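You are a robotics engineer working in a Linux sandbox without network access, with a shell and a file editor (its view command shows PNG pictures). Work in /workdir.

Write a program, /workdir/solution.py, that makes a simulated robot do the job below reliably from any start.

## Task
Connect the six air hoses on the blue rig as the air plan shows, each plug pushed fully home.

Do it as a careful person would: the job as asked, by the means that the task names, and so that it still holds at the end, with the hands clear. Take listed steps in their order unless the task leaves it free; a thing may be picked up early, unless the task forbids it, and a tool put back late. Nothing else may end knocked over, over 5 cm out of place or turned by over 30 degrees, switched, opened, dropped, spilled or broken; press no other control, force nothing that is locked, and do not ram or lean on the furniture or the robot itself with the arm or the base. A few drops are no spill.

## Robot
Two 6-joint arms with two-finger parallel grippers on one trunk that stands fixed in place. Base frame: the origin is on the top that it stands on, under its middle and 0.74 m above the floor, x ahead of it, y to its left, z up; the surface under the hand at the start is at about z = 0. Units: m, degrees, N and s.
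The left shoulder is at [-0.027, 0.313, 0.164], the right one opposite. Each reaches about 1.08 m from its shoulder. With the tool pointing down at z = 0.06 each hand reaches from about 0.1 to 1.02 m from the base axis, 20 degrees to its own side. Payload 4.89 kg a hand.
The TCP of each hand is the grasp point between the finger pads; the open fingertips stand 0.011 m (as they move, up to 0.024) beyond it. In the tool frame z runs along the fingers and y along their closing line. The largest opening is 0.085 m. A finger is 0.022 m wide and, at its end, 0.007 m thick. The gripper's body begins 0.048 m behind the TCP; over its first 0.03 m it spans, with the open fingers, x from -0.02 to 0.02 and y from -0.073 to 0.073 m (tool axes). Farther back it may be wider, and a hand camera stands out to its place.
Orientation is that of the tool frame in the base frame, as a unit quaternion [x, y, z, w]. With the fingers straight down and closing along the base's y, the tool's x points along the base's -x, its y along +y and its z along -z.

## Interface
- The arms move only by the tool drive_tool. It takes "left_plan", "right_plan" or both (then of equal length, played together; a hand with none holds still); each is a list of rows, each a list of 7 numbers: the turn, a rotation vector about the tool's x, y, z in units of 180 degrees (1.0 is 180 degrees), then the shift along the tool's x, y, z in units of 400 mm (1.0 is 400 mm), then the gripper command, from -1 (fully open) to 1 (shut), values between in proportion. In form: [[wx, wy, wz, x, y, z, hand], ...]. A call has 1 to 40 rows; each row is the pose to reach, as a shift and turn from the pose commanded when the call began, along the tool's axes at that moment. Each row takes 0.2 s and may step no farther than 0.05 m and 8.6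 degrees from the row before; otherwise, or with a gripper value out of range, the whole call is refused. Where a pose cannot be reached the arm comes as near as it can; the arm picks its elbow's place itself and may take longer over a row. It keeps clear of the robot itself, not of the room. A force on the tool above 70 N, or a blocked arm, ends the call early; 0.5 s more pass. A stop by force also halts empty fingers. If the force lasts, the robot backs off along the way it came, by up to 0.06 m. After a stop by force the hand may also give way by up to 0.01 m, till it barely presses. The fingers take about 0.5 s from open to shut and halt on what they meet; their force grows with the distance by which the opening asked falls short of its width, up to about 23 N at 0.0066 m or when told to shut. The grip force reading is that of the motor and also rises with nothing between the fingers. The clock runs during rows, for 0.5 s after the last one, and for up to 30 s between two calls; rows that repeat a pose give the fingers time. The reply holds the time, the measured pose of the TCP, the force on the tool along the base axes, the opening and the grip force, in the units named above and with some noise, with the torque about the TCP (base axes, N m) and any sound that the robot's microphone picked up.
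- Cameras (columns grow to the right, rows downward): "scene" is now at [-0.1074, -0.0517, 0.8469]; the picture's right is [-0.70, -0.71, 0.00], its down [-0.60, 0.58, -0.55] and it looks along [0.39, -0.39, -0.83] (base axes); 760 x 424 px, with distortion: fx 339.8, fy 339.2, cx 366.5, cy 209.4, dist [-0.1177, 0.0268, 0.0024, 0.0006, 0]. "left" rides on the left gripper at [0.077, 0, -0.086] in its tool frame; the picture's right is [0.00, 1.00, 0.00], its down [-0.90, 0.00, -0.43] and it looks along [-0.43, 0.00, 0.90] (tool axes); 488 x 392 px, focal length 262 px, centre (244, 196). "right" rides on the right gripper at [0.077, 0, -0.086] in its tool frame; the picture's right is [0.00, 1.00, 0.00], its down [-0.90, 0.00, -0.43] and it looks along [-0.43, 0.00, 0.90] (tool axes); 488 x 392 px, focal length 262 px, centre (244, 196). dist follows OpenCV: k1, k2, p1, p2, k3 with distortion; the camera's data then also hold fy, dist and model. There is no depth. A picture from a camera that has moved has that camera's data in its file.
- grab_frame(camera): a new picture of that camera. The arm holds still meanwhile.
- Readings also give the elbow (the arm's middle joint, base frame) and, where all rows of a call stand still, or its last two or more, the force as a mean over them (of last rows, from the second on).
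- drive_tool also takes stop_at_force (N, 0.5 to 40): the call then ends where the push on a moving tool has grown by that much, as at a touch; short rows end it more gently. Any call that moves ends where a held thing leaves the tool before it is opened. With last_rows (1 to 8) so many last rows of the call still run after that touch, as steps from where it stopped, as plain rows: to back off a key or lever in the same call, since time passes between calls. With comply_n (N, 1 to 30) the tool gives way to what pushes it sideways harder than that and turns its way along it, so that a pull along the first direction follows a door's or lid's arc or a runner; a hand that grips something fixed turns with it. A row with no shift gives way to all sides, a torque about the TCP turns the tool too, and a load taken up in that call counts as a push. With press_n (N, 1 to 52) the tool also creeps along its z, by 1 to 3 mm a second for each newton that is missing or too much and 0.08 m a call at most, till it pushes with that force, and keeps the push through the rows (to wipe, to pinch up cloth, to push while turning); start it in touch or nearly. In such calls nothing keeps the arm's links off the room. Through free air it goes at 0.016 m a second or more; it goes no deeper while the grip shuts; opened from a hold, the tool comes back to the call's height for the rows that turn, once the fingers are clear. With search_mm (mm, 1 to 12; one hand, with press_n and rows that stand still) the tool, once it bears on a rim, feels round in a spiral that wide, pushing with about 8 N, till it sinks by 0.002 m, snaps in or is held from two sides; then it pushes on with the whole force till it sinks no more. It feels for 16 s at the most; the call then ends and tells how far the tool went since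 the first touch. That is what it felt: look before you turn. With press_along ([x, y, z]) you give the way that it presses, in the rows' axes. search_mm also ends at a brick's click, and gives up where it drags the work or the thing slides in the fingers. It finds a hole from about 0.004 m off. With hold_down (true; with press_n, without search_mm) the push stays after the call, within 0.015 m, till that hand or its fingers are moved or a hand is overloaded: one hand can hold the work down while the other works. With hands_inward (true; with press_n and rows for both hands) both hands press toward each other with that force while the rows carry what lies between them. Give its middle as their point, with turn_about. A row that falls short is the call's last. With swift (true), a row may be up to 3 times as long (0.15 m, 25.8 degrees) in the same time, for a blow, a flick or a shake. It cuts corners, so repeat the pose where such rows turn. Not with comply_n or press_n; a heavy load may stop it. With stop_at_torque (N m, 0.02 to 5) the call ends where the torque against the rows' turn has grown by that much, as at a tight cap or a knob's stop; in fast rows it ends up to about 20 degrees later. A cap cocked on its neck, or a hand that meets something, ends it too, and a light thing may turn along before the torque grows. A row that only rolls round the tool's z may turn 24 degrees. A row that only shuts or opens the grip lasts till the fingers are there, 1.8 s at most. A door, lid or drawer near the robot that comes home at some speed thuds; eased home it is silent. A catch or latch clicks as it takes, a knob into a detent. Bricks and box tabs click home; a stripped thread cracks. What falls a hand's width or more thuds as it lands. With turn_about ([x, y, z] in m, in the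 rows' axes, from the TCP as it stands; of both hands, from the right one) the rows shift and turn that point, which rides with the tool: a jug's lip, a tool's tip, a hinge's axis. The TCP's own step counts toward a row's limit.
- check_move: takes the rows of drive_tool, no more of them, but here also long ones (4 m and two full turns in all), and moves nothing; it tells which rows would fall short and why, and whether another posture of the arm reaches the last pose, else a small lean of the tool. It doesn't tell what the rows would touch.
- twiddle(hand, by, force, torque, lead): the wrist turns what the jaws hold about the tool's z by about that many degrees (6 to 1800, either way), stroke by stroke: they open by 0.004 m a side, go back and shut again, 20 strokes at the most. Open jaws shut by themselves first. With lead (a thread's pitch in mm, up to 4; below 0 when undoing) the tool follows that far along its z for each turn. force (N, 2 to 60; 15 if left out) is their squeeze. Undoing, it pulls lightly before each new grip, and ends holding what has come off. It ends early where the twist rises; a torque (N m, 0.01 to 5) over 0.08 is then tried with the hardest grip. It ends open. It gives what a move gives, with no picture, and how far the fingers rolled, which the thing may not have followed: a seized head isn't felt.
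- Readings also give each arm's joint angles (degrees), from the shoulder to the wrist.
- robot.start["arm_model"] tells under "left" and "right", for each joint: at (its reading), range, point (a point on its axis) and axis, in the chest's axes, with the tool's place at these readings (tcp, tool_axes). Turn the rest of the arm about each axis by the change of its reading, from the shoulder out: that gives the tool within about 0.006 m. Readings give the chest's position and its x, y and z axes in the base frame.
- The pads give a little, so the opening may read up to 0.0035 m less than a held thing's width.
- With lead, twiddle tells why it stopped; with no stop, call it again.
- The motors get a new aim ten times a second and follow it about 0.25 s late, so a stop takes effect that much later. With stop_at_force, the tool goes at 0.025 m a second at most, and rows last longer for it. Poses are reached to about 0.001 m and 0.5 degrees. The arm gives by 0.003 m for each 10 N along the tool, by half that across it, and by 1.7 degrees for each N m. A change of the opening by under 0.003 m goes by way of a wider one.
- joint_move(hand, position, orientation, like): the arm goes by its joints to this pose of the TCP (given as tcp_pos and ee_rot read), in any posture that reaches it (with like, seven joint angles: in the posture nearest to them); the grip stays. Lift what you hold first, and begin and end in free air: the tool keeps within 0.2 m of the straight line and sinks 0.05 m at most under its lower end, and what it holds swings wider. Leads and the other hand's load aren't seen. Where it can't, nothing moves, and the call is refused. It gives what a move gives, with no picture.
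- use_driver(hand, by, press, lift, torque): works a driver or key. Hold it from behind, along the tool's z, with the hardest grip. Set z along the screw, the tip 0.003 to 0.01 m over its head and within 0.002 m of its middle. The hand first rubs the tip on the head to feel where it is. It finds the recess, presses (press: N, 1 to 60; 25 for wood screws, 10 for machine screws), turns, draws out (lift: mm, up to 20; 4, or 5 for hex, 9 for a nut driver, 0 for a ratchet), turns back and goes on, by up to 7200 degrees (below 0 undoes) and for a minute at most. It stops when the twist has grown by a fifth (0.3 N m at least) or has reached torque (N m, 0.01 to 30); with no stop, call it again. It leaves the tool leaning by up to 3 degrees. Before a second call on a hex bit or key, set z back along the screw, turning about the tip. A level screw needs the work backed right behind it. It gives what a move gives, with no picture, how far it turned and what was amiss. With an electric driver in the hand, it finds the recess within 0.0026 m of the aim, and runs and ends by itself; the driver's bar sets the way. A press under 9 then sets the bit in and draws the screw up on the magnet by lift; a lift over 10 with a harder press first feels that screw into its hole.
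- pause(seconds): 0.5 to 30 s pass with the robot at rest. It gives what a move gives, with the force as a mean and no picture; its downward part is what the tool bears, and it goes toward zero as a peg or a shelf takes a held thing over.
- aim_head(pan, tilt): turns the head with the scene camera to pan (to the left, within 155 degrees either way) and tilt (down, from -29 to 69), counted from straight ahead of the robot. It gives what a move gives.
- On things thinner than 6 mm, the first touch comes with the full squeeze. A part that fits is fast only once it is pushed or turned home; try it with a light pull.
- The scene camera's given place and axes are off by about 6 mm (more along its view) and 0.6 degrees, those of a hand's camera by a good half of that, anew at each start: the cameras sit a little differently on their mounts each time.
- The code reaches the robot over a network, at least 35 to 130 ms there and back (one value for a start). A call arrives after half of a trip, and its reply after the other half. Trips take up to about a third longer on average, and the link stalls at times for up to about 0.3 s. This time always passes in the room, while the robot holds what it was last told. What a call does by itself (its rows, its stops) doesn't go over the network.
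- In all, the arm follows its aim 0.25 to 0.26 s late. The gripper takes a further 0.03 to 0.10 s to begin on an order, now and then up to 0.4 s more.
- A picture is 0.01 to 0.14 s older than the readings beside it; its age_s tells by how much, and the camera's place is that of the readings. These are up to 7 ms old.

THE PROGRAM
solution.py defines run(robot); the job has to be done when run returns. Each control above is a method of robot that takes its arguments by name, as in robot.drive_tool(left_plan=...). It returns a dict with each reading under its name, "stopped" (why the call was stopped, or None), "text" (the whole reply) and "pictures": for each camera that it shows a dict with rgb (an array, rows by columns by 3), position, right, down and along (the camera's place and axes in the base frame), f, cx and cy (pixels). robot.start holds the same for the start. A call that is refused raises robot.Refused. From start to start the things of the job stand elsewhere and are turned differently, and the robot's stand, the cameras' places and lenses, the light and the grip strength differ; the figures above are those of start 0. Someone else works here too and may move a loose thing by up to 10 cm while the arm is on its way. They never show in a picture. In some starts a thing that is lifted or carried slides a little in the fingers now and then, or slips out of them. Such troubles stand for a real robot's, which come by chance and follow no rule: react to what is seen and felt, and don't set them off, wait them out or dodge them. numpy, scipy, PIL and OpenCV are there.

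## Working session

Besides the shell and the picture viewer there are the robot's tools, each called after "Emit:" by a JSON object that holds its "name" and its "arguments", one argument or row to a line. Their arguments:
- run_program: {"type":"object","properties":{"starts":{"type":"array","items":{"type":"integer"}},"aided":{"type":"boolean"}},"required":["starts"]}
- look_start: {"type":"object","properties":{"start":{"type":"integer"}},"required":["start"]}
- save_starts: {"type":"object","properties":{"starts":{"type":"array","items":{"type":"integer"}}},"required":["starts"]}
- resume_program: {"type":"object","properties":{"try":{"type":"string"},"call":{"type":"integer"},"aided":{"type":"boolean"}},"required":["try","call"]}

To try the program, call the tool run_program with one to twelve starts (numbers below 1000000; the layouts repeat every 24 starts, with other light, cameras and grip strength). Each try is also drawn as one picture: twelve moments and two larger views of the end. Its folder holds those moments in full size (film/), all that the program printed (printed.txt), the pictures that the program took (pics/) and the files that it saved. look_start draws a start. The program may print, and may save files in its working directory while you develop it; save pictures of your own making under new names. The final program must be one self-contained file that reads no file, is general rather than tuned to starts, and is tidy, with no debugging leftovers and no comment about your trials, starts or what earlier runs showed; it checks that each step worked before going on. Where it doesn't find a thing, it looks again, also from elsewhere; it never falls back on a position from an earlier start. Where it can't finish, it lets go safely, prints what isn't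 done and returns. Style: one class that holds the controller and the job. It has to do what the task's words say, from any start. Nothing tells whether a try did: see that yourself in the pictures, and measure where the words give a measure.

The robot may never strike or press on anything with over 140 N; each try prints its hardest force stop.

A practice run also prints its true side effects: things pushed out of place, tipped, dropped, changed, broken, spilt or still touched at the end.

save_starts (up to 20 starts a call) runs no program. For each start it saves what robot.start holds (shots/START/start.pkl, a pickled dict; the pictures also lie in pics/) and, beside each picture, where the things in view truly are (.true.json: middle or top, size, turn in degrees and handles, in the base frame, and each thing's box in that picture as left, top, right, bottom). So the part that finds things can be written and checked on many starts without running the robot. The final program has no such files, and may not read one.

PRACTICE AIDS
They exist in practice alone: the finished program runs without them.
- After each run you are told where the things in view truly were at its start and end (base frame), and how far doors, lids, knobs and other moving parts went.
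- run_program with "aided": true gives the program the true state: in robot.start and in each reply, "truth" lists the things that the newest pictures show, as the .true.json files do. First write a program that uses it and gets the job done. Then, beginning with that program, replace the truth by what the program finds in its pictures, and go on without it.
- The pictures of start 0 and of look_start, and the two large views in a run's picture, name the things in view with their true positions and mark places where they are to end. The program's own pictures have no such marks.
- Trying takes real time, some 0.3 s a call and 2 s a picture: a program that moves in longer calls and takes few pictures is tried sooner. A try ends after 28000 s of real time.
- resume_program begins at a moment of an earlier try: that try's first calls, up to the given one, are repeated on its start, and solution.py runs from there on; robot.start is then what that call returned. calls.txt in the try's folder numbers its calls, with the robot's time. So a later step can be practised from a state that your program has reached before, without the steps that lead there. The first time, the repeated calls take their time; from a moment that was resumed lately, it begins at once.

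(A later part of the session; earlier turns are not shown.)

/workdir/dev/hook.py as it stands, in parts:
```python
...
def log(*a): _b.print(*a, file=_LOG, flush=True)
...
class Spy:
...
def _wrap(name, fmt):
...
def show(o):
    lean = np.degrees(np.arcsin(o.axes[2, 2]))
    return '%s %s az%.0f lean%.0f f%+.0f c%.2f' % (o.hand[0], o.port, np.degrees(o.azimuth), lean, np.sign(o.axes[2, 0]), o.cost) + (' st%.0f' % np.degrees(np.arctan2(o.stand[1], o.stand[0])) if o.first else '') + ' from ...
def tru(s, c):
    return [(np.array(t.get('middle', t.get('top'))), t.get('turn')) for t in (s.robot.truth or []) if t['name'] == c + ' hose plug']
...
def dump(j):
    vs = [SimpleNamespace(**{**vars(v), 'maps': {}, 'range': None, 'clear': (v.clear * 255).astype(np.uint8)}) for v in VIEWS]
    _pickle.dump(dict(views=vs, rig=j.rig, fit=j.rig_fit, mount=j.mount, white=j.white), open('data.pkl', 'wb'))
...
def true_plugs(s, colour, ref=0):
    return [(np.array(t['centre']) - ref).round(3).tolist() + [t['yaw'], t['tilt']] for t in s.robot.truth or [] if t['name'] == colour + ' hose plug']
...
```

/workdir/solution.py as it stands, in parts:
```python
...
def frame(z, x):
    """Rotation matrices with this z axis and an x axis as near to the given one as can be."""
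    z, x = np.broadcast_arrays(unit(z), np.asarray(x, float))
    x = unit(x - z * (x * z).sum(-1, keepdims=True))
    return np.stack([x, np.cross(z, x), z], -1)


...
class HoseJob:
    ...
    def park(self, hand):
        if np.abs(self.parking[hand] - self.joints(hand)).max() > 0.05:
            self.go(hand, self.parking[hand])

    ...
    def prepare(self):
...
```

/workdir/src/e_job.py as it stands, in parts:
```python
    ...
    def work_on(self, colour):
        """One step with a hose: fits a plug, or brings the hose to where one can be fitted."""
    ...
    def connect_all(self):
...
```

```bash
cd /workdir; cat src/d_plan.py
```

```text
    # ------------------------------------------------------------------ choosing a grasp

    def brushing(self, hand, q, gap, hose):
        """A cost for how deeply the hand would push into a hose."""
        part, centres, radius = arm_spheres(hand, q, gap)
        depth = (radius[part > 2, None] + 0.007 - distances(centres[..., part > 2, :], hose)).max(-2)
        stiffness = 1 + np.abs(np.linspace(-1, 1, len(hose))) ** 4
        return 30 * np.maximum(depth * stiffness, 0).max(-1)

    def pose_costs(self, hand, points, rots, hoses=()):
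        """For rows of poses that the hand passes through: how tight they are; infinite where one isn't possible."""
        q = inverse(hand, points, rots)
        fingertips = points[..., 2] + finger_reach(GRASP_GAP) * rots[..., 2, 2] - 0.012 * np.abs(rots[..., 2, 1])
        usable = ((q >= JOINT_LOW) & (q <= JOINT_HIGH)).all((-1, -2)) & (np.abs(np.diff(q, axis=-2)).max((-1, -2)) < 1)
        usable &= ((fingertips > 0) & (rots[..., 2, 2] < 0.1)).all(-1)
        q, out = q[usable], np.full(usable.shape, np.inf)
        margins = self.margins(hand, q, gap=GRASP_GAP, alone=True).min(-2)
        cost = 0.5 * ramp(margins[..., 2:9].min(-1), 0.025, 0) + 0.5 * ramp(np.abs(np.sin(q[..., 4])).min(-1), 0.55, 0.3)
        free = margins.min(-1) >= 0
        cost[free] += sum(self.brushing(hand, q[free], GRASP_GAP, hose).max(-1) for hose in hoses)
        out[usable] = np.where(free, cost, np.inf)
        return out

    def grasp_costs(self, hand, shoulders, frames, at, axes, hoses=()):
        """The cost of going in to grip plugs that have these frames."""
        way_in = at - np.outer([0, 0.035, LEAD_IN], axes[:, 2])
        return self.pose_costs(hand, shoulders[..., None, :] + way_in @ np.swapaxes(frames, -1, -2),
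                               (frames @ axes)[..., None, :, :], hoses)

    def stand_cost(self, hand, port, offsets):
        """How bad it is to stand the tip of a hose's second plug so far from the port of its first."""
        spots = self.port(port, hand) + offsets
        edge = np.min([box_distance((spots - self.rig) * LEVEL - UP, block) for block in BLOCKS], 0)
        crowd = distances(spots, np.array([self.port(name, hand) for name in PORTS if name != port])).min(-1)
        return (4 * ramp(edge, -0.018, -0.002) ** 2 + ramp(crowd, 0.028, 0.008) ** 2
                + 2 * ramp(np.linalg.norm(offsets, axis=-1), 0.022, 0.012)
                + ramp(off_spheres(spots, self.seated_plugs(hand)), 0.03, 0.01))

    def stand_for(self, hand, port, hanging):
        """The best place to stand the second plug, given where its tip hangs from the first: cost and offset."""
        offsets = (heading(np.arange(0, 360, 10)) * np.array([0.022, 0.026, 0.030, 0.034])[:, None, None]).reshape(-1, 3)
        cost = self.stand_cost(hand, port, offsets) + 3 * (1 - unit(hanging) @ unit(offsets).T)
        cost = cost + 10 * distances(hanging, offsets)
        return cost.min(-1), offsets[cost.argmin(-1)]

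    def fittings(self, hand, plug, port, twin_side=0):
        """Ways to take a plug and push it into a port; with no port, to take it by its hose and stand it up."""
        partner = next(name for name in PLAN[plug.colour] if name != port and (port or name in self.seated))
        first, base = partner not in self.seated, self.port(partner, hand)
        if port:
            home = self.port(port, hand)
        else:
            home = base + self.stand_for(hand, partner, (plug.middle - base)[None] * LEVEL)[1][0] + (STEM[1] - 0.002) * UP
        others = [hose for colour, hose in self.hoses.items() if colour != plug.colour]
        before = others + ([] if first else [self.hoses[plug.colour]] * 3)
        after = others + ([] if first else [hose_curve(base, home)])
        frames = frame(plug.along, UP + [1e-3, 0, 0]) @ frame(UP, heading(np.arange(0, 360, 15)))
        azimuths = np.radians(np.arange(0, 360, 10))
        upright, stands = plug_frame(azimuths, 0.0), np.zeros((len(azimuths), 3))
        if first:
            extra, stands = self.stand_for(hand, port, 0.03 * heading(np.degrees(azimuths) - twin_side * 100))
            extra += 0.3 * (1 - unit(stands) @ unit((base - home) * LEVEL)) + 0.7 * PLAN[plug.colour].index(port)
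        else:
            turn = wrap(azimuths - np.arctan2(frames[:, 1, 0], frames[:, 0, 0])[:, None])
            extra = 0.15 * turn ** 2 + 0.4 * np.abs(frames[:, 2, 0, None])
        found = []
        for lean, face in GRIPS:
            at, axes = grip_pose(lean, face, 0.011 if plug.middle[2] > 0.03 else 0.006)
            at = at + (0 if port else CONE[0] * UP)
            take = self.grasp_costs(hand, plug.shoulder, frames, at, axes, before)
            if np.isinf(take).all():
                continue
            way = at - np.array([LEAD_IN * axes[:, 2], 0.03 * axes[:, 2], 0.001 * UP, 0.04 * UP, (0.08 if port else 0.05) * UP])
            put = self.pose_costs(hand, home + way @ upright.transpose(0, 2, 1), (upright @ axes)[:, None], after)
            travel = np.abs(inverse(hand, plug.shoulder + frames @ at, frames @ axes)[:, None]
                            - inverse(hand, home + upright @ at, upright @ axes)).max(-1)
            cost = take[:, None] + put + extra + 0.003 * abs(lean - 45) + np.nan_to_num(travel) ** 2 * (0.01 if first else 0.05)
            for i, k in zip(*np.unravel_index(np.argsort(cost, None)[:2], cost.shape)):
                if np.isfinite(cost[i, k]):
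                    above = np.r_[home + UP * (0.12 if first else 0.05 if port else 0.02), azimuths[k], 0.0]
                    found.append(SimpleNamespace(
                        cost=cost[i, k], hand=hand, plug=plug, frame=frames[i], at=at, axes=axes, first=first,
                        width=PLUG_WIDTH if port else HOSE_WIDTH, port=port, stand=stands[k], twin_side=twin_side,
                        arrival=np.array([above] if port else [above, np.r_[home, azimuths[k], 0.0]])))
        return found

    def clutter(self, plug, views):
        """How much of other hoses and plugs shows where the fingers would come down."""
        axes = frame(plug.along, UP + [1e-3, 0, 0])
        beside = np.array([plug.shoulder + axes @ (-0.003, y, z) for y in (-0.02, -0.016, -0.012, 0.012, 0.016, 0.02)
                           for z in np.arange(-0.030, 0.001, 0.003)])
        shares = [np.max([sample(self.tint(view, colour), project(view, beside)) for colour in PLAN], 0).mean()
                  for view in views if visible(view, beside).mean() > 0.9]
        return min(shares, default=0.05)

    def ranked(self, options, views):
        """Options by their cost, with that of doubtful, crowded or formerly missed plugs and of a change of hands."""
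        crowding = {id(option.plug): option.plug for option in options if option.first}
        crowding = {key: self.clutter(plug, views) for key, plug in crowding.items()}
        for option in options:
            plug = option.plug
            misses = sum(np.linalg.norm(place - plug.middle) < 0.012 and way @ option.frame[:, 0] > 0.8
                         for place, way in self.missed)
            option.cost += 1 - plug.score + 8 * crowding.get(id(plug), 0) + 1.2 * misses + 0.15 * (option.hand != self.working)
        return sorted(options, key=lambda option: option.cost)

    def handy_places(self):
        """Poses of a plug on the table, as x, y and azimuth, that a hand can take even if they are a little off."""
        if self.places is None:
            grid = np.stack(np.meshgrid(np.arange(-0.30, 0.31, 0.035), np.arange(-0.49, 0.62, 0.035), np.arange(0, 360, 20),
                                        indexing="ij"), -1)
            shoulders, frames = self.rig + grid * LEVEL + SLEEVE[2] * UP, frame(heading(grid[..., 2]), UP)
            good = np.zeros(grid.shape[:-1], bool)
            for hand in self.rig_fit:
                near = np.linalg.norm(shoulders - self.body(hand)[0, :3], axis=-1) < 0.7
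                for grip in ((48, 1), (30, -1)):
                    rest = near & ~good
                    good[rest] = self.grasp_costs(hand, shoulders[rest], frames[rest], *grip_pose(*grip, 0.006)) < 0.45
            share = uniform_filter(good * 1.0, 3, mode=("constant", "constant", "wrap"))
            self.places = shoulders[good], grid[good][:, 2], share[good]
        return self.places

    def holds_on(self, hand, hose):
        """Ways to pick a hose up, by a plug or anywhere along its length."""
        spots = [(plug, PLUG_WIDTH) for plug in hose.plugs]
        for point, way, seen in zip(hose.line[2:-2:2], hose.ways[2:-2:2], hose.seen[2:-2:2]):
            if point[2] < 0.009:
                point, way = point * LEVEL + HOSE_WIDTH / 2 * UP, unit(way * LEVEL)
            spots += [(plug_at(hose.plugs[0].colour, point + 0.012 * along, along, 0.8 * seen), HOSE_WIDTH)
                      for along in (way, -way) if seen > 0.4]
        found = []
        for plug, width in spots:
            frames = frame(plug.along, UP + [1e-3, 0, 0]) @ frame(UP, heading(np.arange(0, 360, 12)))
            for lean, face in ((0, 1), (25, 1), (25, -1), (48, 1)):
                depth = min(plug.middle[2] - 0.0008, 0.009) - 0.0035 * (width == PLUG_WIDTH and lean == 0)
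                at, axes = grip_pose(lean, face, depth)
                cost = self.grasp_costs(hand, plug.shoulder, frames, at, axes, self.hoses.values()) - frames[:, 2, 0] + 1
                if np.isfinite(cost.min()):
                    found.append(SimpleNamespace(cost=cost.min(), hand=hand, plug=plug, frame=frames[cost.argmin()], at=at,
                                                 axes=axes, first=True, width=width, depth=depth, port=None))
        return found

    def removals(self, hands, hose, views):
        """Ways to pick a hose up anywhere and lay it down on a free and handy part of the table."""
        colour, along = hose.plugs[0].colour, unit(sum(plug.along * plug.score for plug in hose.plugs) * LEVEL)
        origin = np.mean([plug.shoulder for plug in hose.plugs], 0) * LEVEL
        places, azimuths, share = self.handy_places()
        outline = np.array([(x, y, 0) for x in np.arange(-0.19, 0.04, 0.025) for y in (-0.028, 0.028)])
        outline = places[:, None] + outline @ frame(UP, heading(azimuths)).transpose(0, 2, 1)
        fixed = np.vstack([MAST[:2]] + [self.body(hand)[:1] * [1, 1, 0, 1.5] for hand in HANDS])
        taken = np.reshape([(*point, 0.005) for name, other in self.lying.items() if name != colour
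                            for point in other.outline], (-1, 4))
        x, y, _ = np.moveaxis(outline - self.rig, -1, 0)
        free = np.min([self.off_rig(outline * LEVEL), self.off_card(outline), off_spheres(outline, fixed),
                       off_spheres(outline, taken), 0.36 - np.abs(x), y + 0.51], (0, 2))
        turns = wrap(np.radians(azimuths) - np.arctan2(along[1], along[0]))
        costs = 4 * (1 - share) + 2 * ramp(free, 0.045, 0) + np.linalg.norm(places - origin, axis=1) + 0.1 * np.abs(turns)
        costs += sum(np.linalg.norm(places - place, axis=1) < 0.06 for place in self.laid)
        best = [k for k in np.argsort(costs) if free[k] > 0.005][:150]

        spin, arc = frame(UP, heading(np.degrees(turns[best]))), np.linspace(np.pi / 2, 0, 7)[:, None]
        options = []
        for option in self.ranked([option for hand in hands for option in self.holds_on(hand, hose)], views)[:14] if best else []:
            plug = option.plug
            end = places[best] * LEVEL + spin @ (plug.shoulder * LEVEL - origin) + max(option.width / 2, option.depth) * UP
            trail = spin @ ((origin - 0.06 * along - plug.shoulder) * LEVEL)
            states = np.zeros((len(best), len(arc), 5))
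            states[..., :3] = end[:, None] + 1.6 * (1 - np.cos(arc)) * trail[:, None] + (0.002 + 0.2 * np.sin(arc)) * UP
            states[..., 3], states[..., 4] = (np.arctan2(plug.along[1], plug.along[0]) + turns[best])[:, None], np.pi / 2
            total = costs[best] + self.pose_costs(option.hand, *self.tool_at(option, states), self.hoses.values())
            k = total.argmin()
            if np.isfinite(total[k]):
                option.cost, option.arrival = option.cost + total[k], states[k]
                option.place = plug_at(colour, places[best[k]], heading(azimuths[best[k]]))
                options.append(option)
        return sorted(options, key=lambda option: option.cost)

    def choose(self, hands, colour, views):
        """The best way to go on with a hose: fit a plug, or else bring the hose to where one can be fitted."""
        ports = [name for name in PLAN[colour] if name not in self.seated]
        plugs = self.lying[colour].plugs if len(ports) == 2 else [self.loose[colour]]
        options = []
        for plug in plugs:
            side = np.sign(sum(other.middle - plug.middle for other in plugs) @ np.cross(plug.along, UP)) or 1
            options += [option for hand in hands for port in ports for option in self.fittings(hand, plug, port, side)]
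        options = self.ranked(options, views)[:8]
        easy = next((option for option in options if option.cost < 3 and self.plan_carry(option)), None)
        if easy:
            return easy
        if len(ports) == 2:
            detours = self.removals(hands, self.lying[colour], views)
        else:
            detours = self.ranked([option for hand in hands for option in self.fittings(hand, plugs[0], None)], views)
        for option in detours:
            option.cost += (-1 if len(ports) == 2 else 2) + self.detours[colour]
        rest = sorted([option for option in options if option.cost >= 3] + detours[:8], key=lambda option: option.cost)
        return next((option for option in rest if self.plan_carry(option)), None)

    # ------------------------------------------------------------------ carrying a plug

    @staticmethod
    def tool_at(option, state):
        """The tool's pose that holds the plug's shoulder at x, y, z with this azimuth and pitch."""
        axes = plug_frame(state[..., 3], state[..., 4])
        return state[..., :3] + axes @ option.at, axes @ option.axes

    def carry_margins(self, option, q, room):
        """The margins of the arm, of the held plug and of the hose that hangs from it."""
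        hand, colour = option.hand, option.plug.colour
        p, rot = forward(hand, q)
        axes = rot @ option.axes.T
        shoulder, along = p - axes @ option.at, axes[..., 2]
        load = shoulder[:, None] + along[:, None] * np.array([-0.01, 0.012, 0.028])[:, None]
        if option.first:
            drop = 0.08 + 0.11 * ramp(along[:, 2], -0.95, -0.3)
            load = np.concatenate([load, shoulder[:, None] - UP * drop[:, None, None] * np.linspace(0.3, 1, 4)[:, None]], 1)
            width, slack, lowest = 0.025, 0.1 * (0.2 - rot[:, 2, 2]), 0.35
        else:
            width, lowest = 0.008, -0.75
            slack = 0.215 - np.linalg.norm(shoulder - self.hoses[colour][0] - CONE[0] * UP, axis=1)
        fixed = np.vstack([self.seated_plugs(hand), MAST, self.body(hand)[:4], self.body(HANDS[hand == "left"])[:4]])
        solid = np.min([self.off_rig(load), self.off_card(load), load[..., 2], off_spheres(load, fixed)], 0)
        soft = off_spheres(load, self.hose_points(colour)) if room else solid
        return np.column_stack([self.margins(hand, q, gap=PLUG_WIDTH, room=room, alone=True, but=colour), solid.min(-1) - width,
                                soft.min(-1) - width, slack, 0.1 * (max(lowest, option.plug.along[2] + 0.1) - along[:, 2])])

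    def plan_carry(self, option):
        """Finds the way from the plug's place to where it is to go, and says whether there is one."""
        hand, plug = option.hand, option.plug
        p, rot = plug.shoulder + option.frame @ option.at, option.frame @ option.axes
        outward = unit((p - self.body(hand)[0, :3]) * LEVEL)
        if option.first:
            lifts = [rise * UP + out * outward for rise in (0.3, 0.21, 0.12, 0.04) for out in (0, 0.07)]
            lifts = lifts[0 if self.lying[plug.colour].under else 2:]
        else:
            clear = max(BLOCKS[0][4] + STEM[1] - plug.shoulder[2], 0)
            lifts = np.outer([clear + 0.014, clear + 0.005, 0.01], UP)
        for shift in lifts:
            lift = inverse(hand, p + np.linspace(0.008 * UP, shift, 20), rot[None])
            if self.clearance(hand, lift, gap=PLUG_WIDTH, alone=True).min() > -0.002 and np.abs(np.diff(lift, axis=0)).max() < 0.5:
                break
        else:
            return False
        goal = inverse(hand, *self.tool_at(option, option.arrival[0]))
        for room in (0.012, 0.002, 0.0):
            steps = self.route(lift[-1], goal, JOINT_WEIGHT, lambda q: self.carry_margins(option, q, room), 250)
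            if steps is not None:
                option.path = np.vstack([lift, steps])
                return True
        return False
```

```bash
cd /workdir; cat src/e_job.py
```

```text
    # ------------------------------------------------------------------ finding the hoses

    def use(self, hand, gap):
        """Gives this hand the room to work."""
        if self.working != hand:
            self.park(HANDS[hand == "left"])
            self.working = hand
        self.gap[hand] = gap

    def survey(self, side):
        """Takes pictures till the table on one side of the rig is covered."""
        x, y = np.mgrid[-0.36:0.18:0.03, -0.015:0.53:0.03]
        spots = self.rig + np.stack([x, side * y, 0 * x + SLEEVE[2]], -1).reshape(-1, 3)
        fixed = np.vstack([MAST[:2]] + [self.body(hand)[:1] * [1, 1, 0, 1.5] for hand in HANDS])
        spots = spots[np.min([self.off_rig(spots * LEVEL), self.off_card(spots), off_spheres(spots, fixed)], 0) > 0.01]
        near, seen, tried = distances(spots, spots) < 0.16, np.zeros(len(spots)), np.zeros(len(spots))
        self.overview[side] = []
        for _ in range(5):
            need = np.interp(seen, (0, 1, 1.6), (1, 0.25, 0)) * 0.5 ** tried
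            patch = near[np.argmax(near @ need)]
            if need[patch].sum() < 6:
                break
            targets = spots[patch & (need >= np.median(need[patch]))]
            reach = {hand: np.linalg.norm(self.body(hand)[0, :2] - targets.mean(0)[:2]) for hand in self.rig_fit}
            for hand in sorted(reach, key=lambda hand: abs(reach[hand] - 0.4) + 0.15 * (hand != self.working)):
                self.use(hand, FULL_GAP)
                view = self.look_at(hand, targets, (0.38, 0.46), (55, 70, 88), lambda back, _: -2 * back[:, 2], 0.05)
                if view is not None:
                    self.overview[side].append(view)
                    seen += visible(view, spots) * ramp(np.linalg.norm(spots - view.pos, axis=1), 0.7, 0.55)
                    break
            tried += patch

    def find_hose(self, colour, views, centre, size):
        """Finds a hose that lies loose: its plugs, its line, and the other hoses that lie over it."""
        plugs = self.find_plugs(colour, views, centre * LEVEL + SLEEVE[2] * UP, (*size, 0), True)
        if not plugs or plugs[0].score < 0.6:
            raised = self.find_plugs(colour, views, centre * LEVEL + 0.055 * UP, (*np.minimum(size, 0.17), 0.045), False)
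            plugs = raised if raised and raised[0].score > 0.6 else plugs
        if not plugs or plugs[0].score < 0.4:
            self.lying.pop(colour, None)
            return False
        plugs = plugs[:1] + [plug for plug in plugs[1:] if np.linalg.norm(plug.middle - plugs[0].middle) < 0.25][:1]
        line = self.trace(plugs[0], plugs[1] if plugs[1:] and plugs[1].score > 0.5 else None, views)
        ways = unit(np.gradient(line, axis=0))
        seen = self.hose_evidence(colour, views, line, ways)
        sure = np.minimum(maximum_filter1d(seen, 3, origin=1), maximum_filter1d(seen, 3, origin=-1)) > 0.45
        sure &= distances(line, np.array([plug.shoulder + CONE[0] * plug.along for plug in plugs])).min(-1) > 0.009
        outline = [point + way * shift for point, way in zip(line[sure], ways[sure]) for shift in (-0.003, 0, 0.003)]
        outline = np.array(outline + [plug.shoulder + t * plug.along for plug in plugs if plug.score > 0.5 or plug is plugs[0]
                                      for t in np.r_[-0.021:-0.002:0.003, 0.004:0.03:0.003]])
        under = [other for other in PLAN if other != colour and not any(name in self.seated for name in PLAN[other])
                 and self.lies_over(other, colour, outline, views)]
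        self.lying[colour] = SimpleNamespace(plugs=plugs, line=line, ways=ways, seen=minimum_filter1d(seen, 3),
                                             outline=outline, under=under)
        return True

    def lies_over(self, other, colour, outline, views):
        """Whether the other hose hides a bit of this one, in the pictures that look at that bit from most nearly above."""
        weights = np.array([visible(view, outline) * unit(view.pos - outline)[:, 2] ** 8 for view in views])
        pixels = [project(view, outline) for view in views]
        lead = np.array([sample(self.tint(view, other), at) - sample(self.tint(view, colour), at) for view, at in zip(views, pixels)])
        return ((weights * lead).sum(0) / (weights.sum(0) + 0.02)).max() > 0.7

    def find_hoses(self):
        """Surveys the table and finds all hoses that still lie on it."""
        for side in (1, -1) if self.working == "left" else (-1, 1):
            self.survey(side)
        for colour in PLAN:
            if not any(name in self.seated for name in PLAN[colour]):
                self.find_hose(colour, self.overview[1] + self.overview[-1], self.rig + (-0.04, 0.04, 0), (0.36, 0.57))

    def close_views(self, hand, targets, preferred, elevations, views, count=2):
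        """Adds pictures of a place, each from well apart of the others, till there are so many."""
        self.use(hand, GRASP_GAP)

        def cost(back, _):
            return preferred(back) + sum(3 * ramp(back @ unit(view.pos - targets.mean(0)), 0.65, 0.95) for view in views)

        for _ in range(count - len(views)):
            view = self.look_at(hand, targets, (0.2, 0.25, 0.32), elevations, cost, room=0.02)
            views = views + [view] * (view is not None)
        if not views:
            raise Failed("no place to look from")
        return views

    def sight_lying(self, colour):
        """Picks the hand for a hose on the table and takes a close look with it."""
        if colour not in self.lying:
            self.find_hoses()
        if colour not in self.lying:
            raise Failed("the %s hose was not found" % colour)
        option = self.choose(self.rig_fit, colour, self.overview[1] + self.overview[-1])
        plugs = self.lying[colour].plugs
        hand, aim = (option.hand, option.plug) if option else (self.working, plugs[0])
        targets = np.array([aim.middle] + [plug.middle for plug in plugs] + [self.lying[colour].outline.mean(0)])
        views = self.close_views(hand, targets, lambda back: 1.5 * np.abs(back @ aim.along) - back[:, 2], (45, 60, 75, 88), [])
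        if not self.find_hose(colour, views, plugs[0].middle, (0.15, 0.15)):
            raise Failed("the %s hose is not where it was" % colour)
        return hand, views

    def sight_loose(self, colour):
        """Picks the hand for the free end of a hose whose other plug is home and takes a close look with it."""
        guess, (port,) = self.loose[colour], [name for name in PLAN[colour] if name not in self.seated]
        base = self.hoses[colour][0] + CONE[0] * UP
        options = self.ranked([option for hand in self.rig_fit for option in self.fittings(hand, guess, port)], [])
        hand = options[0].hand if options else self.working
        pair = unit((guess.middle - base) * LEVEL)
        targets = guess.shoulder + np.outer([0, -0.015, -0.03], guess.along)

        def sideways(back):
            return 2 * ramp(np.abs(back @ pair), 0.55, 0.9) + back[:, 2]

        if guess.score > 0:
            views = [self.look(hand)] if hand == self.working else []
            views = [view for view in views if visible(view, targets).min() > 0.9]
            views = self.close_views(hand, targets, sideways, (20, 32, 45, 60), views)
            plugs = self.find_plugs(colour, views, guess.middle, (0.035, 0.035, 0.035), False, 3)
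            if plugs and plugs[0].score > 0.65:
                self.note_loose(plugs[0])
                return hand, views
        targets = np.array([base, base * LEVEL + 0.05 * pair + 0.05 * UP])
        views = self.close_views(hand, targets, lambda back: ramp(back @ pair, 0.3, -0.5), (35, 50, 65), [], 3)
        for size in (0.08, 0.2):
            plugs = self.find_plugs(colour, views, base * LEVEL + 0.075 * UP, (size, size, 0.069), False, 5)
            if plugs and plugs[0].score > 0.55:
                self.note_loose(plugs[0])
                return hand, views
        guess.score = 0
        raise Failed("the free %s plug was not found" % colour)

    def note_loose(self, plug):
        """Records where the free plug of a half connected hose is."""
        base = self.port(next(name for name in PLAN[plug.colour] if name in self.seated))
        self.loose[plug.colour] = plug
        self.hoses[plug.colour] = hose_curve(base, plug.shoulder, unit(UP - plug.along))

    # ------------------------------------------------------------------ handling a plug

    def sight_again(self, option, views):
        """The pose of what is to be gripped, from one more picture taken just before it."""
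        plug, view = option.plug, self.look(option.hand)
        if option.first and option.width == HOSE_WIDTH:
            shifts = np.arange(-0.008, 0.0081, 0.001)[:, None] * option.frame[:, 1]
            points = plug.middle + shifts[:, None] + np.outer([-0.008, 0, 0.008], plug.along)
            scores = self.hose_evidence(plug.colour, [view], points, plug.along).mean(-1)
            shoulder, along, score = plug.shoulder + shifts[scores.argmax()], plug.along, scores.max()
        else:
            prior = self.lying_prior(plug.middle[2] < 0.01)
            shoulder, along = self.fit_plug(plug.colour, views + [view], plug.shoulder, plug.along, prior)
            score = self.plug_scores(plug.colour, [view], shoulder[None], along[None])[0]
            shoulder, along = laid_flat(shoulder, along, 0.0015)
        if score < 0.25:
            raise Failed("the %s hose is no longer there" % plug.colour)
        return shoulder, along

    def take(self, option, views):
        hand = option.hand
        rot = option.frame @ option.axes
        self.go(hand, inverse(hand, option.plug.shoulder + option.frame @ option.at - LEAD_IN * rot[:, 2], rot), room=0.02)
        shoulder, along = self.sight_again(option, views)
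        axes = frame(along, option.frame[:, 0])
        goal, rot = shoulder + axes @ option.at, axes @ option.axes
        self.line(hand, goal - 0.03 * rot[:, 2], rot, hold=0)
        if not self.line(hand, goal, step=0.005, hold=2, stop_at_force=8):
            self.line(hand, self.aim[hand][0] - 0.001 * rot[:, 2])
        p, rot = self.pose(hand)
        if np.linalg.norm(p - goal) < 0.004:
            self.line(hand, gap=0.0, hold=1)
        if not self.holds(option):
            raise Failed("the %s hose was missed" % option.plug.colour)
        flat = [1, 0, 1]
        option.at, option.axes = (p - shoulder) @ axes * flat, frame(rot[:, 2] @ axes * flat, rot[:, 0] @ axes * flat)

    def holds(self, option):
        return -0.0035 < self.state[option.hand + "_finger_gap"] - option.width < 0.0015

    def carry(self, option, poses, speed):
        if not self.follow(option.hand, *poses, speed) or not self.holds(option):
            raise Failed("the %s hose was %s on the way" % (option.plug.colour, "held up" if self.holds(option) else "lost"))

    def let_go(self, hand):
        """Opens the fingers a little and draws them back along themselves."""
        self.line(hand, gap=GRASP_GAP - 0.002, hold=1)
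        p, rot = self.aim[hand] = self.pose(hand)
        way = p - np.arange(0.005, LEAD_IN + 0.001, 0.01)[:, None] * rot[:, 2]
        free = self.clearance(hand, inverse(hand, way, rot[None])) > -0.004
        self.line(hand, way[max(np.argmin(np.append(free, False)) - 1, 0)], step=0.02, hold=0)

    def stand_second(self, option):
        """Lowers the held plug so that the tip of the hanging one comes to rest on the block beside the port.

        One picture leaves the hanging plug's distance open; the next shows where it has stopped.
        """
        hand, home = option.hand, self.port(option.port, option.hand)
        held, azimuth = option.arrival[-1, :3], option.arrival[-1, 3]
        turn, out, drop, tilt = np.reshape(np.meshgrid(np.r_[-136:-70:5, 76:137:5], np.arange(0.016, 0.075, 0.002),
                                                       np.arange(0.005, 0.085, 0.002), (0.15, 0.25, 0.4)), (4, -1))
        side = heading(np.degrees(azimuth) + turn)
        alongs = -unit(UP + tilt[:, None] * side)
        tips = out[:, None] * side - drop[:, None] * UP + STEM[1] * alongs
        likely = -(((np.abs(turn) - 102) / 14) ** 2 + ((drop - 1.1 * out) / 0.012) ** 2 + ((out - 0.042) / 0.025) ** 2) / 2
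        likely -= np.sign(turn) * option.twin_side
        best = None
        for _ in range(4):
            ground = 0.5 - box_range((held + tips - self.rig) * LEVEL + 0.5 * UP, -UP + 0 * tips, RIG_BOXES)
            places = held + tips + np.maximum(ground - held[2] - tips[:, 2], 0)[:, None] * UP
            likely += 25 * self.plug_scores(option.plug.colour, [self.look(hand)], places - STEM[1] * alongs, alongs)
            keep = np.argsort(-likely)[:4000]
            keep = keep[np.sign(turn[keep]) == np.sign(turn[keep[0]])]
            turn, alongs, tips, likely = turn[keep], alongs[keep], tips[keep], likely[keep] - likely.max()
            tip = np.average(tips, 0, np.exp(likely))
            option.stand = (held + tip - home) * LEVEL
            if best is not None and self.stand_cost(hand, option.port, option.stand) < best + 0.35:
                return
            stand = self.stand_for(hand, option.port, tip[None] * LEVEL)[1][0]
            best, above = self.stand_cost(hand, option.port, stand), home + stand - tip
            top, low = max(held[2], above[2] + 0.015), max(above[2] - 0.025, home[2] + 0.036)
            states = np.array([(*place, azimuth, 0) for place in ((*held[:2], top), (*above[:2], top), (*above[:2], low))])
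            if self.clearance(hand, inverse(hand, *self.tool_at(option, states))).min() < -0.003:
                return
            self.carry(option, self.tool_at(option, states), 0.15)
            held = states[-1, :3]

    def push_home(self, option):
        """Feels the held plug into its port and presses it till it snaps in."""
        hand, home, azimuth = option.hand, self.port(option.port, option.hand), option.arrival[-1, 3]
        for _ in range(3):
            self.carry(option, self.tool_at(option, np.r_[home + (STEM[1] + 0.004) * UP, azimuth, 0][None]), 0.15)
            self.line(hand, hold=0, press_n=18, search_mm=6, press_along=(self.aim[hand][1].T @ -UP).tolist())
            height = (self.pose(hand)[0] - self.tool_at(option, np.r_[home, azimuth, 0])[0])[2]
            if "snap" not in str(self.state.get("heard")) and height < 0.02:
                self.line(hand, self.aim[hand][0] - (max(height, 0) + 0.008) * UP, step=0.002, stop_at_force=18)
            if "snap" in str(self.state.get("heard")):
                return
            self.line(hand, self.aim[hand][0] + (STEM[1] + 0.006 - height) * UP, step=0.005)
        raise Failed("the %s plug did not go in" % option.plug.colour)

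    def put_back(self, option):
        """Carries what the hand holds back along the way it came."""
        points, rots = forward(option.hand, option.path)
        p, rot = self.pose(option.hand)
        k = np.argmin(np.linalg.norm(points - p, axis=1) + 0.1 * Rotation.from_matrix(rot.T @ rots).magnitude())
        self.follow(option.hand, points[k::-1], rots[k::-1], 0.5)

    # ------------------------------------------------------------------ the job

    def work_on(self, colour):
        """One step with a hose: fits a plug, or brings the hose to where one can be fitted."""
        hand, views = (self.sight_loose if colour in self.loose else self.sight_lying)(colour)
        if colour != self.next_hose():
            return
        option = self.choose([hand], colour, views)
        if option is None:
            raise Failed("no way to take the %s hose" % colour)
        self.lying.pop(colour, None)
        try:
            self.take(option, views)
            poses = zip(forward(hand, option.path), self.tool_at(option, option.arrival))
            self.carry(option, [np.vstack(part) for part in poses], 0.6)
            if option.port and option.first:
                self.stand_second(option)
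            if option.port:
                self.push_home(option)
        except Failed:
            self.missed.append((option.plug.middle, option.frame[:, 0]))
            if self.gap[hand] == 0 and self.holds(option):
                self.put_back(option)
            raise
        finally:
            self.let_go(hand)
        self.note(option)

    def note(self, option):
        """Records what a step has changed."""
        colour = option.plug.colour
        if option.port:
            self.seated[option.port] = colour
        else:
            self.detours[colour] += 1
        if option.port and option.first:
            along = -unit(UP + 0.35 * unit(option.stand))
            self.note_loose(plug_at(colour, self.port(option.port) + option.stand - STEM[1] * along, along))
        elif option.port:
            del self.loose[colour]
            self.hoses[colour] = hose_curve(*[self.port(name) for name in PLAN[colour]])
        elif option.first:
            self.laid.append(option.place.shoulder)
            self.lying[colour] = SimpleNamespace(plugs=[option.place], line=[], ways=[], seen=[], under=[],
                                                 outline=option.place.shoulder - np.outer([0, 0.08, 0.16], option.place.along))
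        else:
            self.note_loose(plug_at(colour, option.arrival[-1, :3], -UP))

    def next_hose(self):
        """The hose to work on: a half connected one first, else one that no other lies over."""
        def rank(colour):
            covered = colour in self.lying and any(not self.connected(other) and other not in self.loose
                                                   for other in self.lying[colour].under)
            return self.failures[colour] // 4 + covered - (colour in self.loose)

        return min((colour for colour in PLAN if not self.connected(colour) and self.failures[colour] < 12), key=rank, default=None)

    def connected(self, colour):
        return all(name in self.seated for name in PLAN[colour])

    def prepare(self):
        self.find_rig()
        self.choose_parking()
        for hand in HANDS[::-1]:
            self.use(hand, FULL_GAP)
            self.calibrate(hand)
        if not self.rig_fit:
            raise Failed("the ports were not found")
        self.find_hoses()

    def connect_all(self):
        for _ in range(80):
            colour = self.next_hose()
            if colour is None:
                return
            try:
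                self.work_on(colour)
            except Failed as trouble:
                print("%s; trying again" % trouble)
                self.failures[colour] += 1
```

```bash
cd /workdir; cat dev/hook.py dev/r1.py dev/q1.py dev/d.py
```

```text
# ---- development only
import builtins as _b, time as _time, pickle as _pickle
_LOG = open('log.txt', 'w')
def log(*a): _b.print(*a, file=_LOG, flush=True)
np.set_printoptions(precision=4, suppress=True, linewidth=200)
class Spy:
    def __init__(s, robot):
        s.r, s.start, s.Refused, s.n, s.truth, s.t0 = robot, robot.start, robot.Refused, 0, robot.start.get('truth'), _time.time()
    def __getattr__(s, name):
        f = getattr(s.r, name)
        def call(**k):
            t = _time.time(); r = f(**k); s.n += 1
            if name == 'grab_frame': s.truth = r.get('truth')
            elif name == 'drive_tool':
                h = 'left' if 'left_plan' in k else 'right'
                odd = [x[:60] for x in (r['stopped'], r.get('heard'), *[q for q in r if 'out of reach' in q]) if x]
                F = r.get(h + '_mean force', r[h + '_contact_force'])
                if odd or np.linalg.norm(F) > 2.5 or len(k) > 1 or VERBOSE:
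                    log('   #%d %s rows %d t %.0f F %s gap %s %s %s' % (s.n, h, len(k[h + '_plan']), r['time'], F, r[h + '_finger_gap'], {a: b for a, b in k.items() if a[-5:] != '_plan' and a != 'press_along'} or '', odd or ''))
            return r
        return call
VERBOSE = False
_drive = HoseJob.drive
def drive(s, hand, points, rots, **o):
    ok = _drive(s, hand, points, rots, **o)
    short = [k for k in s.state if 'out of reach' in k]
    if short:
        log('SHORT', s.state[short[0]], [l for l in s.state['text'].split('\n') if 'reach' in l], 'joints', s.state[hand + '_joint angles'])
        p, r = s.pose(hand); k = int(np.argmin(np.linalg.norm(points - p, axis=1))); log(' nearest row', k, 'of', len(points), points[k] - p)
        for i in range(max(k - 1, 0), min(k + 3, len(points))):
            q = inverse(hand, points[i], rots[i]); log('  ', np.degrees(q).round(), s.margins(hand, q)[:11].round(3))
        rows = np.column_stack([Rotation.from_matrix(r.T @ rots[k:]).as_rotvec() / np.pi, (points[k:] - p) @ r / 0.4, np.full(len(points) - k, 1 - 2 * s.gap[hand] / FULL_GAP)])
        log('  check:', s.robot.check_move(**{hand + '_plan': rows.tolist()})['text'][:600])
    return ok
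HoseJob.drive = drive

def _wrap(name, fmt):
    f = getattr(HoseJob, name)
    def g(s, *a, **k):
        t = _time.process_time()
        try: r = f(s, *a, **k)
        except Failed as e:
            log(' !', name, 'failed:', e); raise
        log(' ', name, '#%d' % s.robot.n, fmt(s, r, *a), '(%.0f s)' % (_time.process_time() - t)); return r
    setattr(HoseJob, name, g)
def show(o):
    lean = np.degrees(np.arcsin(o.axes[2, 2]))
    return '%s %s az%.0f lean%.0f f%+.0f c%.2f' % (o.hand[0], o.port, np.degrees(o.azimuth), lean, np.sign(o.axes[2, 0]), o.cost) + (' st%.0f' % np.degrees(np.arctan2(o.stand[1], o.stand[0])) if o.first else '') + ' from%.0f' % (np.degrees(np.arctan2(o.frame[1, 0], o.frame[0, 0])) % 360)
def tru(s, c):
    return [(np.array(t.get('middle', t.get('top'))), t.get('turn')) for t in (s.robot.truth or []) if t['name'] == c + ' hose plug']
def plugs_text(ps): return ' | '.join('%s %s %.2f' % (p.shoulder, p.along.round(2), p.score) for p in ps)
_wrap('find_plugs', lambda s, r, c, *a: '%s: %s' % (c, plugs_text(r)))
_wrap('plan_carry', lambda s, r, o: '%s %s' % (show(o), r))
_wrap('take', lambda s, r, o, v: 'at %s gap %s' % (o.at, s.state[o.hand + '_finger_gap']))
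_wrap('push_home', lambda s, r, o: '%s %s' % (r, [l for l in s.state['text'].split('\n') if 'search' in l or 'touch' in l]))
_wrap('calibrate', lambda s, r, h: '%s %d %s' % (h, len(r), s.rig_fit.get(h)))
_look = HoseJob.look
VIEWS = []
def look(s, c):
    v = _look(s, c); v.truth = s.robot.truth; v.n = s.robot.n; VIEWS.append(v); return v
HoseJob.look = look
def dump(j):
    vs = [SimpleNamespace(**{**vars(v), 'maps': {}, 'range': None, 'clear': (v.clear * 255).astype(np.uint8)}) for v in VIEWS]
    _pickle.dump(dict(views=vs, rig=j.rig, fit=j.rig_fit, mount=j.mount, white=j.white), open('data.pkl', 'wb'))
def dangle(s, hand, colour, port, tag):
    s.look(hand); home = s.port(port, hand)
    log('   ', tag, 'tcp', s.pose(hand)[0] - home, [(np.array(t['centre']) - home).round(3).tolist() + [t['yaw'], t['tilt']] for t in s.robot.truth or [] if t['name'] == colour + ' hose plug'],
        [(np.array(t['corners']) - home).round(3).tolist() for t in s.robot.truth or [] if t['name'] == colour + ' air hose'])

def true_plugs(s, colour, ref=0):
    return [(np.array(t['centre']) - ref).round(3).tolist() + [t['yaw'], t['tilt']] for t in s.robot.truth or [] if t['name'] == colour + ' hose plug']
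_wrap('stand_second', lambda s, r, o: '%s side %d truth %s' % (o.stand, o.twin_side, true_plugs(s, o.plug.colour, s.port(o.port, o.hand))))
_wrap('sight_standing', lambda s, r, c, ports: 'truth %s' % true_plugs(s, c))
def run(robot):
    robot=Spy(robot); j=HoseJob(robot)
    try:
        j.prepare()
        for c in PLAN:
            for k in range(2):
                log(c,k,'t',j.state['time'],'real %.0f'%(_time.time()-robot.t0))
                j.plug_in(c)
        j.park(j.working)
    except Failed as e: log('FAILED',e)
    finally: dump(j)
    log('done %.0f s'%(_time.time()-robot.t0))
exec(open('dev/d.py').read())
def show(o): 
    lean=np.degrees(np.arcsin(o.axes[2,2])); return '%s %s az%.0f lean%.0f f%+.0f c%.2f'%(o.hand[0],o.port or 'MOVE w%.0f to %s'%(o.width*1000,o.arrival[-1,:2].round(2)),np.degrees(o.arrival[-1,3]),lean,np.sign(o.axes[2,0]),o.cost)+(' st%.0f'%np.degrees(np.arctan2(o.stand[1],o.stand[0])) if o.first and o.port else ' from%.0f'%(np.degrees(np.arctan2(o.frame[1,0],o.frame[0,0]))%360))
for s in (list(map(int,sys.argv[1:])) or STARTS):
    j,views=data(s); print('start',s,j.rig)
    for c in PLAN: j.find_hose(c,views,j.rig+(-0.04,0.04,0),(0.36,0.57))
    for c,ports in PLAN.items():
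        t=time.time(); o=j.choose(HANDS,c,views) if c in j.lying else None
        line='  %-6s %s '%(c,c in j.lying and j.lying[c].under)+(show(o) if o else 'NONE')+' %.1fs'%(time.time()-t)
        port,stand=(o.port,o.stand) if o and o.port else (ports[0],np.array([-0.022,0,0]))
        if o: j.working=o.hand
        P=j.lying.pop(c,None); j.note(SimpleNamespace(plug=SimpleNamespace(colour=c),port=port,first=True,stand=stand))
        t=time.time(); o=j.choose(HANDS,c,[])
        print(line+' | '+(show(o) if o else 'NONE')+' %.1fs'%(time.time()-t),flush=True)
        if o: j.working=o.hand
        j.note(SimpleNamespace(plug=SimpleNamespace(colour=c),port=[p for p in ports if p!=port][0],first=False))
import pickle,sys,time,os,glob
os.chdir('/workdir/tmp'); exec(''.join(open(f).read() for f in sorted(glob.glob('/workdir/src/*.py')))); os.chdir('/workdir')
np.set_printoptions(precision=4, suppress=True, linewidth=200)
class R: pass
def job(s):
    r=R(); r.start=pickle.load(open(f'shots/{s%24}/start.pkl','rb')); return HoseJob(r)
def fixv(j,v):
    v.clear=v.clear.astype(np.float32)/255; h,w=v.clear.shape; v.maps={}
    px=np.stack(np.meshgrid(np.arange(1.5,w,4),np.arange(1.5,h,4)),-1)
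    v.range=cv2.resize(box_range(v.pos-j.rig,rays(v,px),RIG_BOXES).astype(np.float32),(w,h))
def data(s):
    f=sorted(glob.glob(f'runs/01[4-6]_start{s}/data.pkl'))[-1]; d=pickle.load(open(f,'rb')); j=job(s)
    j.rig,j.rig_fit,j.mount=d['rig'],d['fit'],d['mount']
    for v in d['views']: fixv(j,v)
    j.choose_parking()
    for h in HANDS: j.balance(h,[v for v in d['views'] if v.camera==h]); j.aim[h]=forward(h,j.parking[h])
    return j,d['views']
STARTS=[0,2,6,7,8,12,13,14,21]
```

View /workdir/start0/pics/000_scene.png

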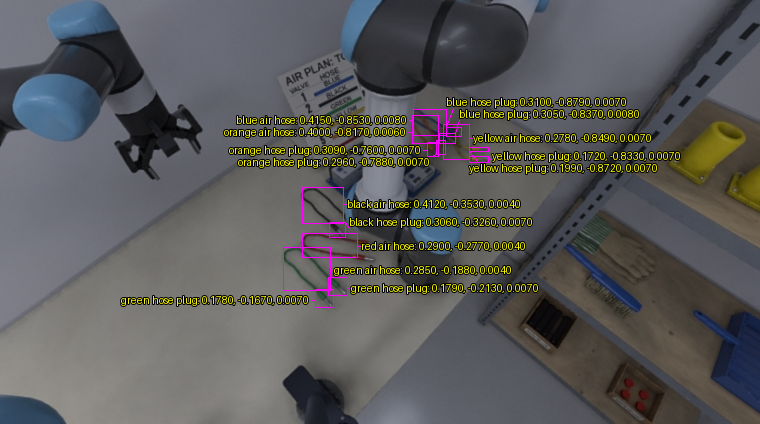

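```bash
cd /workdir; ls runs | tail -8; cat runs/021*/log.txt | cut -c1-220 | head -50
```

```text
019_start2
019_start21
019_start6
019_start7
020_start2
020_start21
021_start2
021_start21
  calibrate #9 left 4 [ 0.3538 -0.5594 -0.0006 -0.     -0.0002 -0.0002] (1 s)
  calibrate #23 right 4 [ 0.3541 -0.5604  0.0002  0.0004  0.0003 -0.001 ] (2 s)
green 0 t 59.1 real 30
  find_plugs #27 green: [ 0.2574 -0.1853  0.0068] [-1.   -0.07 -0.01] 0.88 | [ 0.2542 -0.1395  0.0063] [-1.   -0.07  0.01] 0.87 (2 s)
  find_plugs #31 green: [ 0.2543 -0.1412  0.0074] [-1.   -0.08  0.  ] 0.99 | [ 0.2576 -0.1869  0.0073] [-1.   -0.07 -0.  ] 0.99 (1 s)
  plan_carry #31 r 3 az230 lean48 f+1 c0.12 st130 from194 True (0 s)
   #35 right rows 8 t 78 F [-0.19, 0.02, -0.21] gap 0.0263 {'stop_at_force': 8} 
  take #36 at [ 0.0191 -0.     -0.0291] gap 0.0138 (0 s)
  stand_second #46 [-0.0155  0.0139 -0.    ] side 1 truth [[-0.019, 0.019, 0.031, -42.0, 10], [0.012, -0.015, 0.055, -41.0, 1]] (2 s)
   #48 right rows 1 t 107 F [-0.1, 0.27, 5.41] gap 0.0138 {'press_n': 18, 'search_mm': 6} ['stopped in row 1 (right hand): it sank and bears again, or i', 'snap']
  push_home #48 True ['the right tool went since the first touch: [0.0004, -0.0006, -0.014]'] (2 s)
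green 1 t 109.5 real 69
  find_plugs #55 green: [ 0.4023 -0.5134  0.0991] [ 0.36 -0.08 -0.93] 0.97 (1 s)
  sight_standing #55 truth [[0.4, -0.516, 0.099, -42.0, 21], [0.423, -0.538, 0.071, -40.0, 0]] (3 s)
  plan_carry #55 r KNOCK az80 lean48 f+1 c0.04 from78 True (0 s)
   #59 right rows 8 t 128 F [-0.17, -0.04, 0.28] gap 0.0261 {'stop_at_force': 8} 
  take #60 at [ 0.0136 -0.     -0.0279] gap 0.0134 (0 s)
   #63 right rows 1 t 140 F [-0.57, 0.35, 5.03] gap 0.0134 {'press_n': 18, 'search_mm': 6} ['stopped in row 1 (right hand): it sank and bears again, or i', 'snap']
  push_home #63 True ['the right tool went since the first touch: [0.0005, 0.0009, -0.0123]'] (0 s)
black 0 t 142.6 real 93
  find_plugs #65 black: [ 0.1809 -0.3371  0.0065] [-0.98 -0.21  0.03] 0.74 | [ 0.1921 -0.383   0.0069] [-0.97 -0.23  0.05] 0.72 (3 s)
  find_plugs #69 black: [ 0.1936 -0.3831  0.0071] [-0.97 -0.22  0.01] 0.97 | [ 0.1823 -0.3384  0.0074] [-0.97 -0.23  0.02] 0.93 (1 s)
  plan_carry #69 r 2 az120 lean55 f+1 c0.47 st-140 from12 True (0 s)
   #73 right rows 8 t 163 F [0.1, 0.17, -0.31] gap 0.0266 {'stop_at_force': 8} 
  take #74 at [ 0.0159 -0.     -0.0311] gap 0.014 (0 s)
  stand_second #80 [-0.0141 -0.0169 -0.    ] side -1 truth [[-0.01, -0.01, 0.043, -146.0, 1], [-0.014, -0.025, 0.031, -143.0, 11]] (1 s)
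   #82 right rows 1 t 184 F [-0.98, 0.98, 6.46] gap 0.014 {'press_n': 18, 'search_mm': 6} ['stopped in row 1 (right hand): it sank and bears again, or i', 'snap']
  push_home #82 True ['the right tool went since the first touch: [-0.0015, 0.0019, -0.029]'] (1 s)
black 1 t 186.6 real 132
  find_plugs #89 black: [ 0.4024 -0.5248  0.0957] [-0.44  0.83 -0.34] 0.32 (2 s)
  find_plugs #89 black: [ 0.4586 -0.6047  0.0602] [ 0.01  0.67 -0.74] 0.51 (2 s)
  sight_standing #89 truth [[0.423, -0.494, 0.071, -145.0, 0], [0.383, -0.521, 0.039, -149.0, 8]] (5 s)
  plan_carry #89 r LIFT UP az70 lean48 f+1 c2.62 from69 True (1 s)
 ! take failed: the black plug is no longer there
FAILED the black plug is no longer there
done 149 s
  calibrate #9 left 4 [ 0.3547 -0.3603 -0.0005 -0.0004 -0.      0.0033] (2 s)
  calibrate #22 right 4 [ 0.3538 -0.3597  0.0004 -0.0011  0.0003  0.0005] (1 s)
green 0 t 51.2 real 28
  find_plugs #26 green: [0.354  0.0792 0.0055] [-0.8  -0.6  -0.01] 0.78 | [0.3819 0.0426 0.0059] [-0.8 -0.6 -0. ] 0.74 (1 s)
  find_plugs #30 green: [0.3531 0.0794 0.0077] [-0.79 -0.61  0.  ] 0.99 | [0.3809 0.0431 0.0077] [-0.79 -0.61 -0.  ] 0.99 (1 s)
  plan_carry #30 r 3 az130 lean48 f+1 c0.35 st-130 from29 True (0 s)
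   #34 right rows 8 t 69 F [0.0, -0.05, 0.12] gap 0.0261 {'stop_at_force': 8} 
  take #35 at [ 0.0185 -0.     -0.0289] gap 0.0142 (0 s)
  stand_second #41 [-0.0163 -0.0227 -0.    ] side -1 truth [[0.005, 0.008, 0.052, -138.0, 1], [-0.022, -0.024, 0.031, -136.0, 10]] (1 s)
   #43 right rows 1 t 92 F [-0.16, 0.37, 5.82] gap 0.0142 {'press_n': 18, 'search_mm': 6} ['stopped in row 1 (right hand): it sank and bears again, or i', 'snap']
  push_home #43 True ['the right tool went since the first touch: [0.0, 0.0002, -0.0199]'] (1 s)
green 1 t 94.2 real 58
  find_plugs #50 green: [ 0.3902 -0.3558  0.1031] [-0.5   0.73 -0.47] 0.42 (2 s)
  find_plugs #50 green: [ 0.3902 -0.3548  0.1031] [-0.46  0.74 -0.49] 0.48 (2 s)
```

```bash
cd /workdir; python3 - <<'E'
s=open('dev/hook.py').read()
a=s.index('def show(o):'); b=s.index('def tru(s, c):')
s=s[:a]+'''def show(o):
    lean = np.degrees(np.arcsin(o.axes[2, 2]))
    t = '%s %s az%.0f lean%.0f f%+.0f c%.2f' % (o.hand[0], o.port or 'MOVE w%.0f to %s' % (o.width * 1000, o.arrival[-1, :3].round(3)), np.degrees(o.arrival[-1, 3]), lean, np.sign(o.axes[2, 0]), o.cost)
    return t + (' st%.0f' % np.degrees(np.arctan2(o.stand[1], o.stand[0])) if o.first and o.port else '') + ' from%.0f' % (np.degrees(np.arctan2(o.frame[1, 0], o.frame[0, 0])) % 360)
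'''+s[b:]
s=s.replace("_wrap('plan_carry', lambda s, r, o: '%s %s' % (show(o), r))","_wrap('choose', lambda s, r, h, c, v: '%s %s' % (c, r and show(r)))")
s=s.replace("_wrap('sight_standing', lambda s, r, c, ports: 'truth %s' % true_plugs(s, c))","_wrap('sight_loose', lambda s, r, c: 'truth %s' % true_plugs(s, c))\n_wrap('sight_lying', lambda s, r, c: 'under %s truth %s' % (s.lying[c].under, true_plugs(s, c)))\n"
"_work = HoseJob.work_on\ndef work_on(s, c):\n    log('==', c, '#%d t %.0f real %.0f' % (s.robot.n, s.state['time'], _time.time() - s.robot.t0)); save_state(s)\n    try: _work(s, c)\n    except Failed as e:\n        log(' !! ', e); s.dev_fails = getattr(s, 'dev_fails', 0) + 1\n        if s.dev_fails >= MAX_FAILS: raise KeyboardInterrupt\n        raise\nHoseJob.work_on = work_on\nMAX_FAILS = 4\n"
'''def slim(v): return SimpleNamespace(**{**vars(v), 'maps': {}, 'range': None, 'clear': (v.clear * 255).astype(np.uint8)})
def save_state(s):
    d = {k: v for k, v in vars(s).items() if k not in ('robot', 'state', 'overview', 'places')}
    d['overview'] = {k: [v.n for v in vs] for k, vs in s.overview.items()}
    d['state'] = {k: v for k, v in s.state.items() if k != 'pictures'}
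    _pickle.dump(d, open('state%04d.pkl' % s.robot.n, 'wb'))
''')
open('dev/hook.py','w').write(s)
E
cat > dev/r1.py <<'E'
def run(robot):
    import traceback
    robot = Spy(robot); j = HoseJob(robot)
    try:
        j.prepare()
        j.connect_all()
        j.park(j.working)
    except (Exception, KeyboardInterrupt): log(traceback.format_exc())
    finally: dump(j)
    log('done %.0f s' % (_time.time() - robot.t0), j.seated)
E
cat > b.sh <<'E'
cd /workdir; cat src/*.py dev/hook.py dev/${1:-r1}.py > solution.py; python3 -m pyflakes solution.py 2>/dev/null | head; python3 -c "import ast;ast.parse(open('solution.py').read())"
E
sh b.sh
```

```text
(no output)
```

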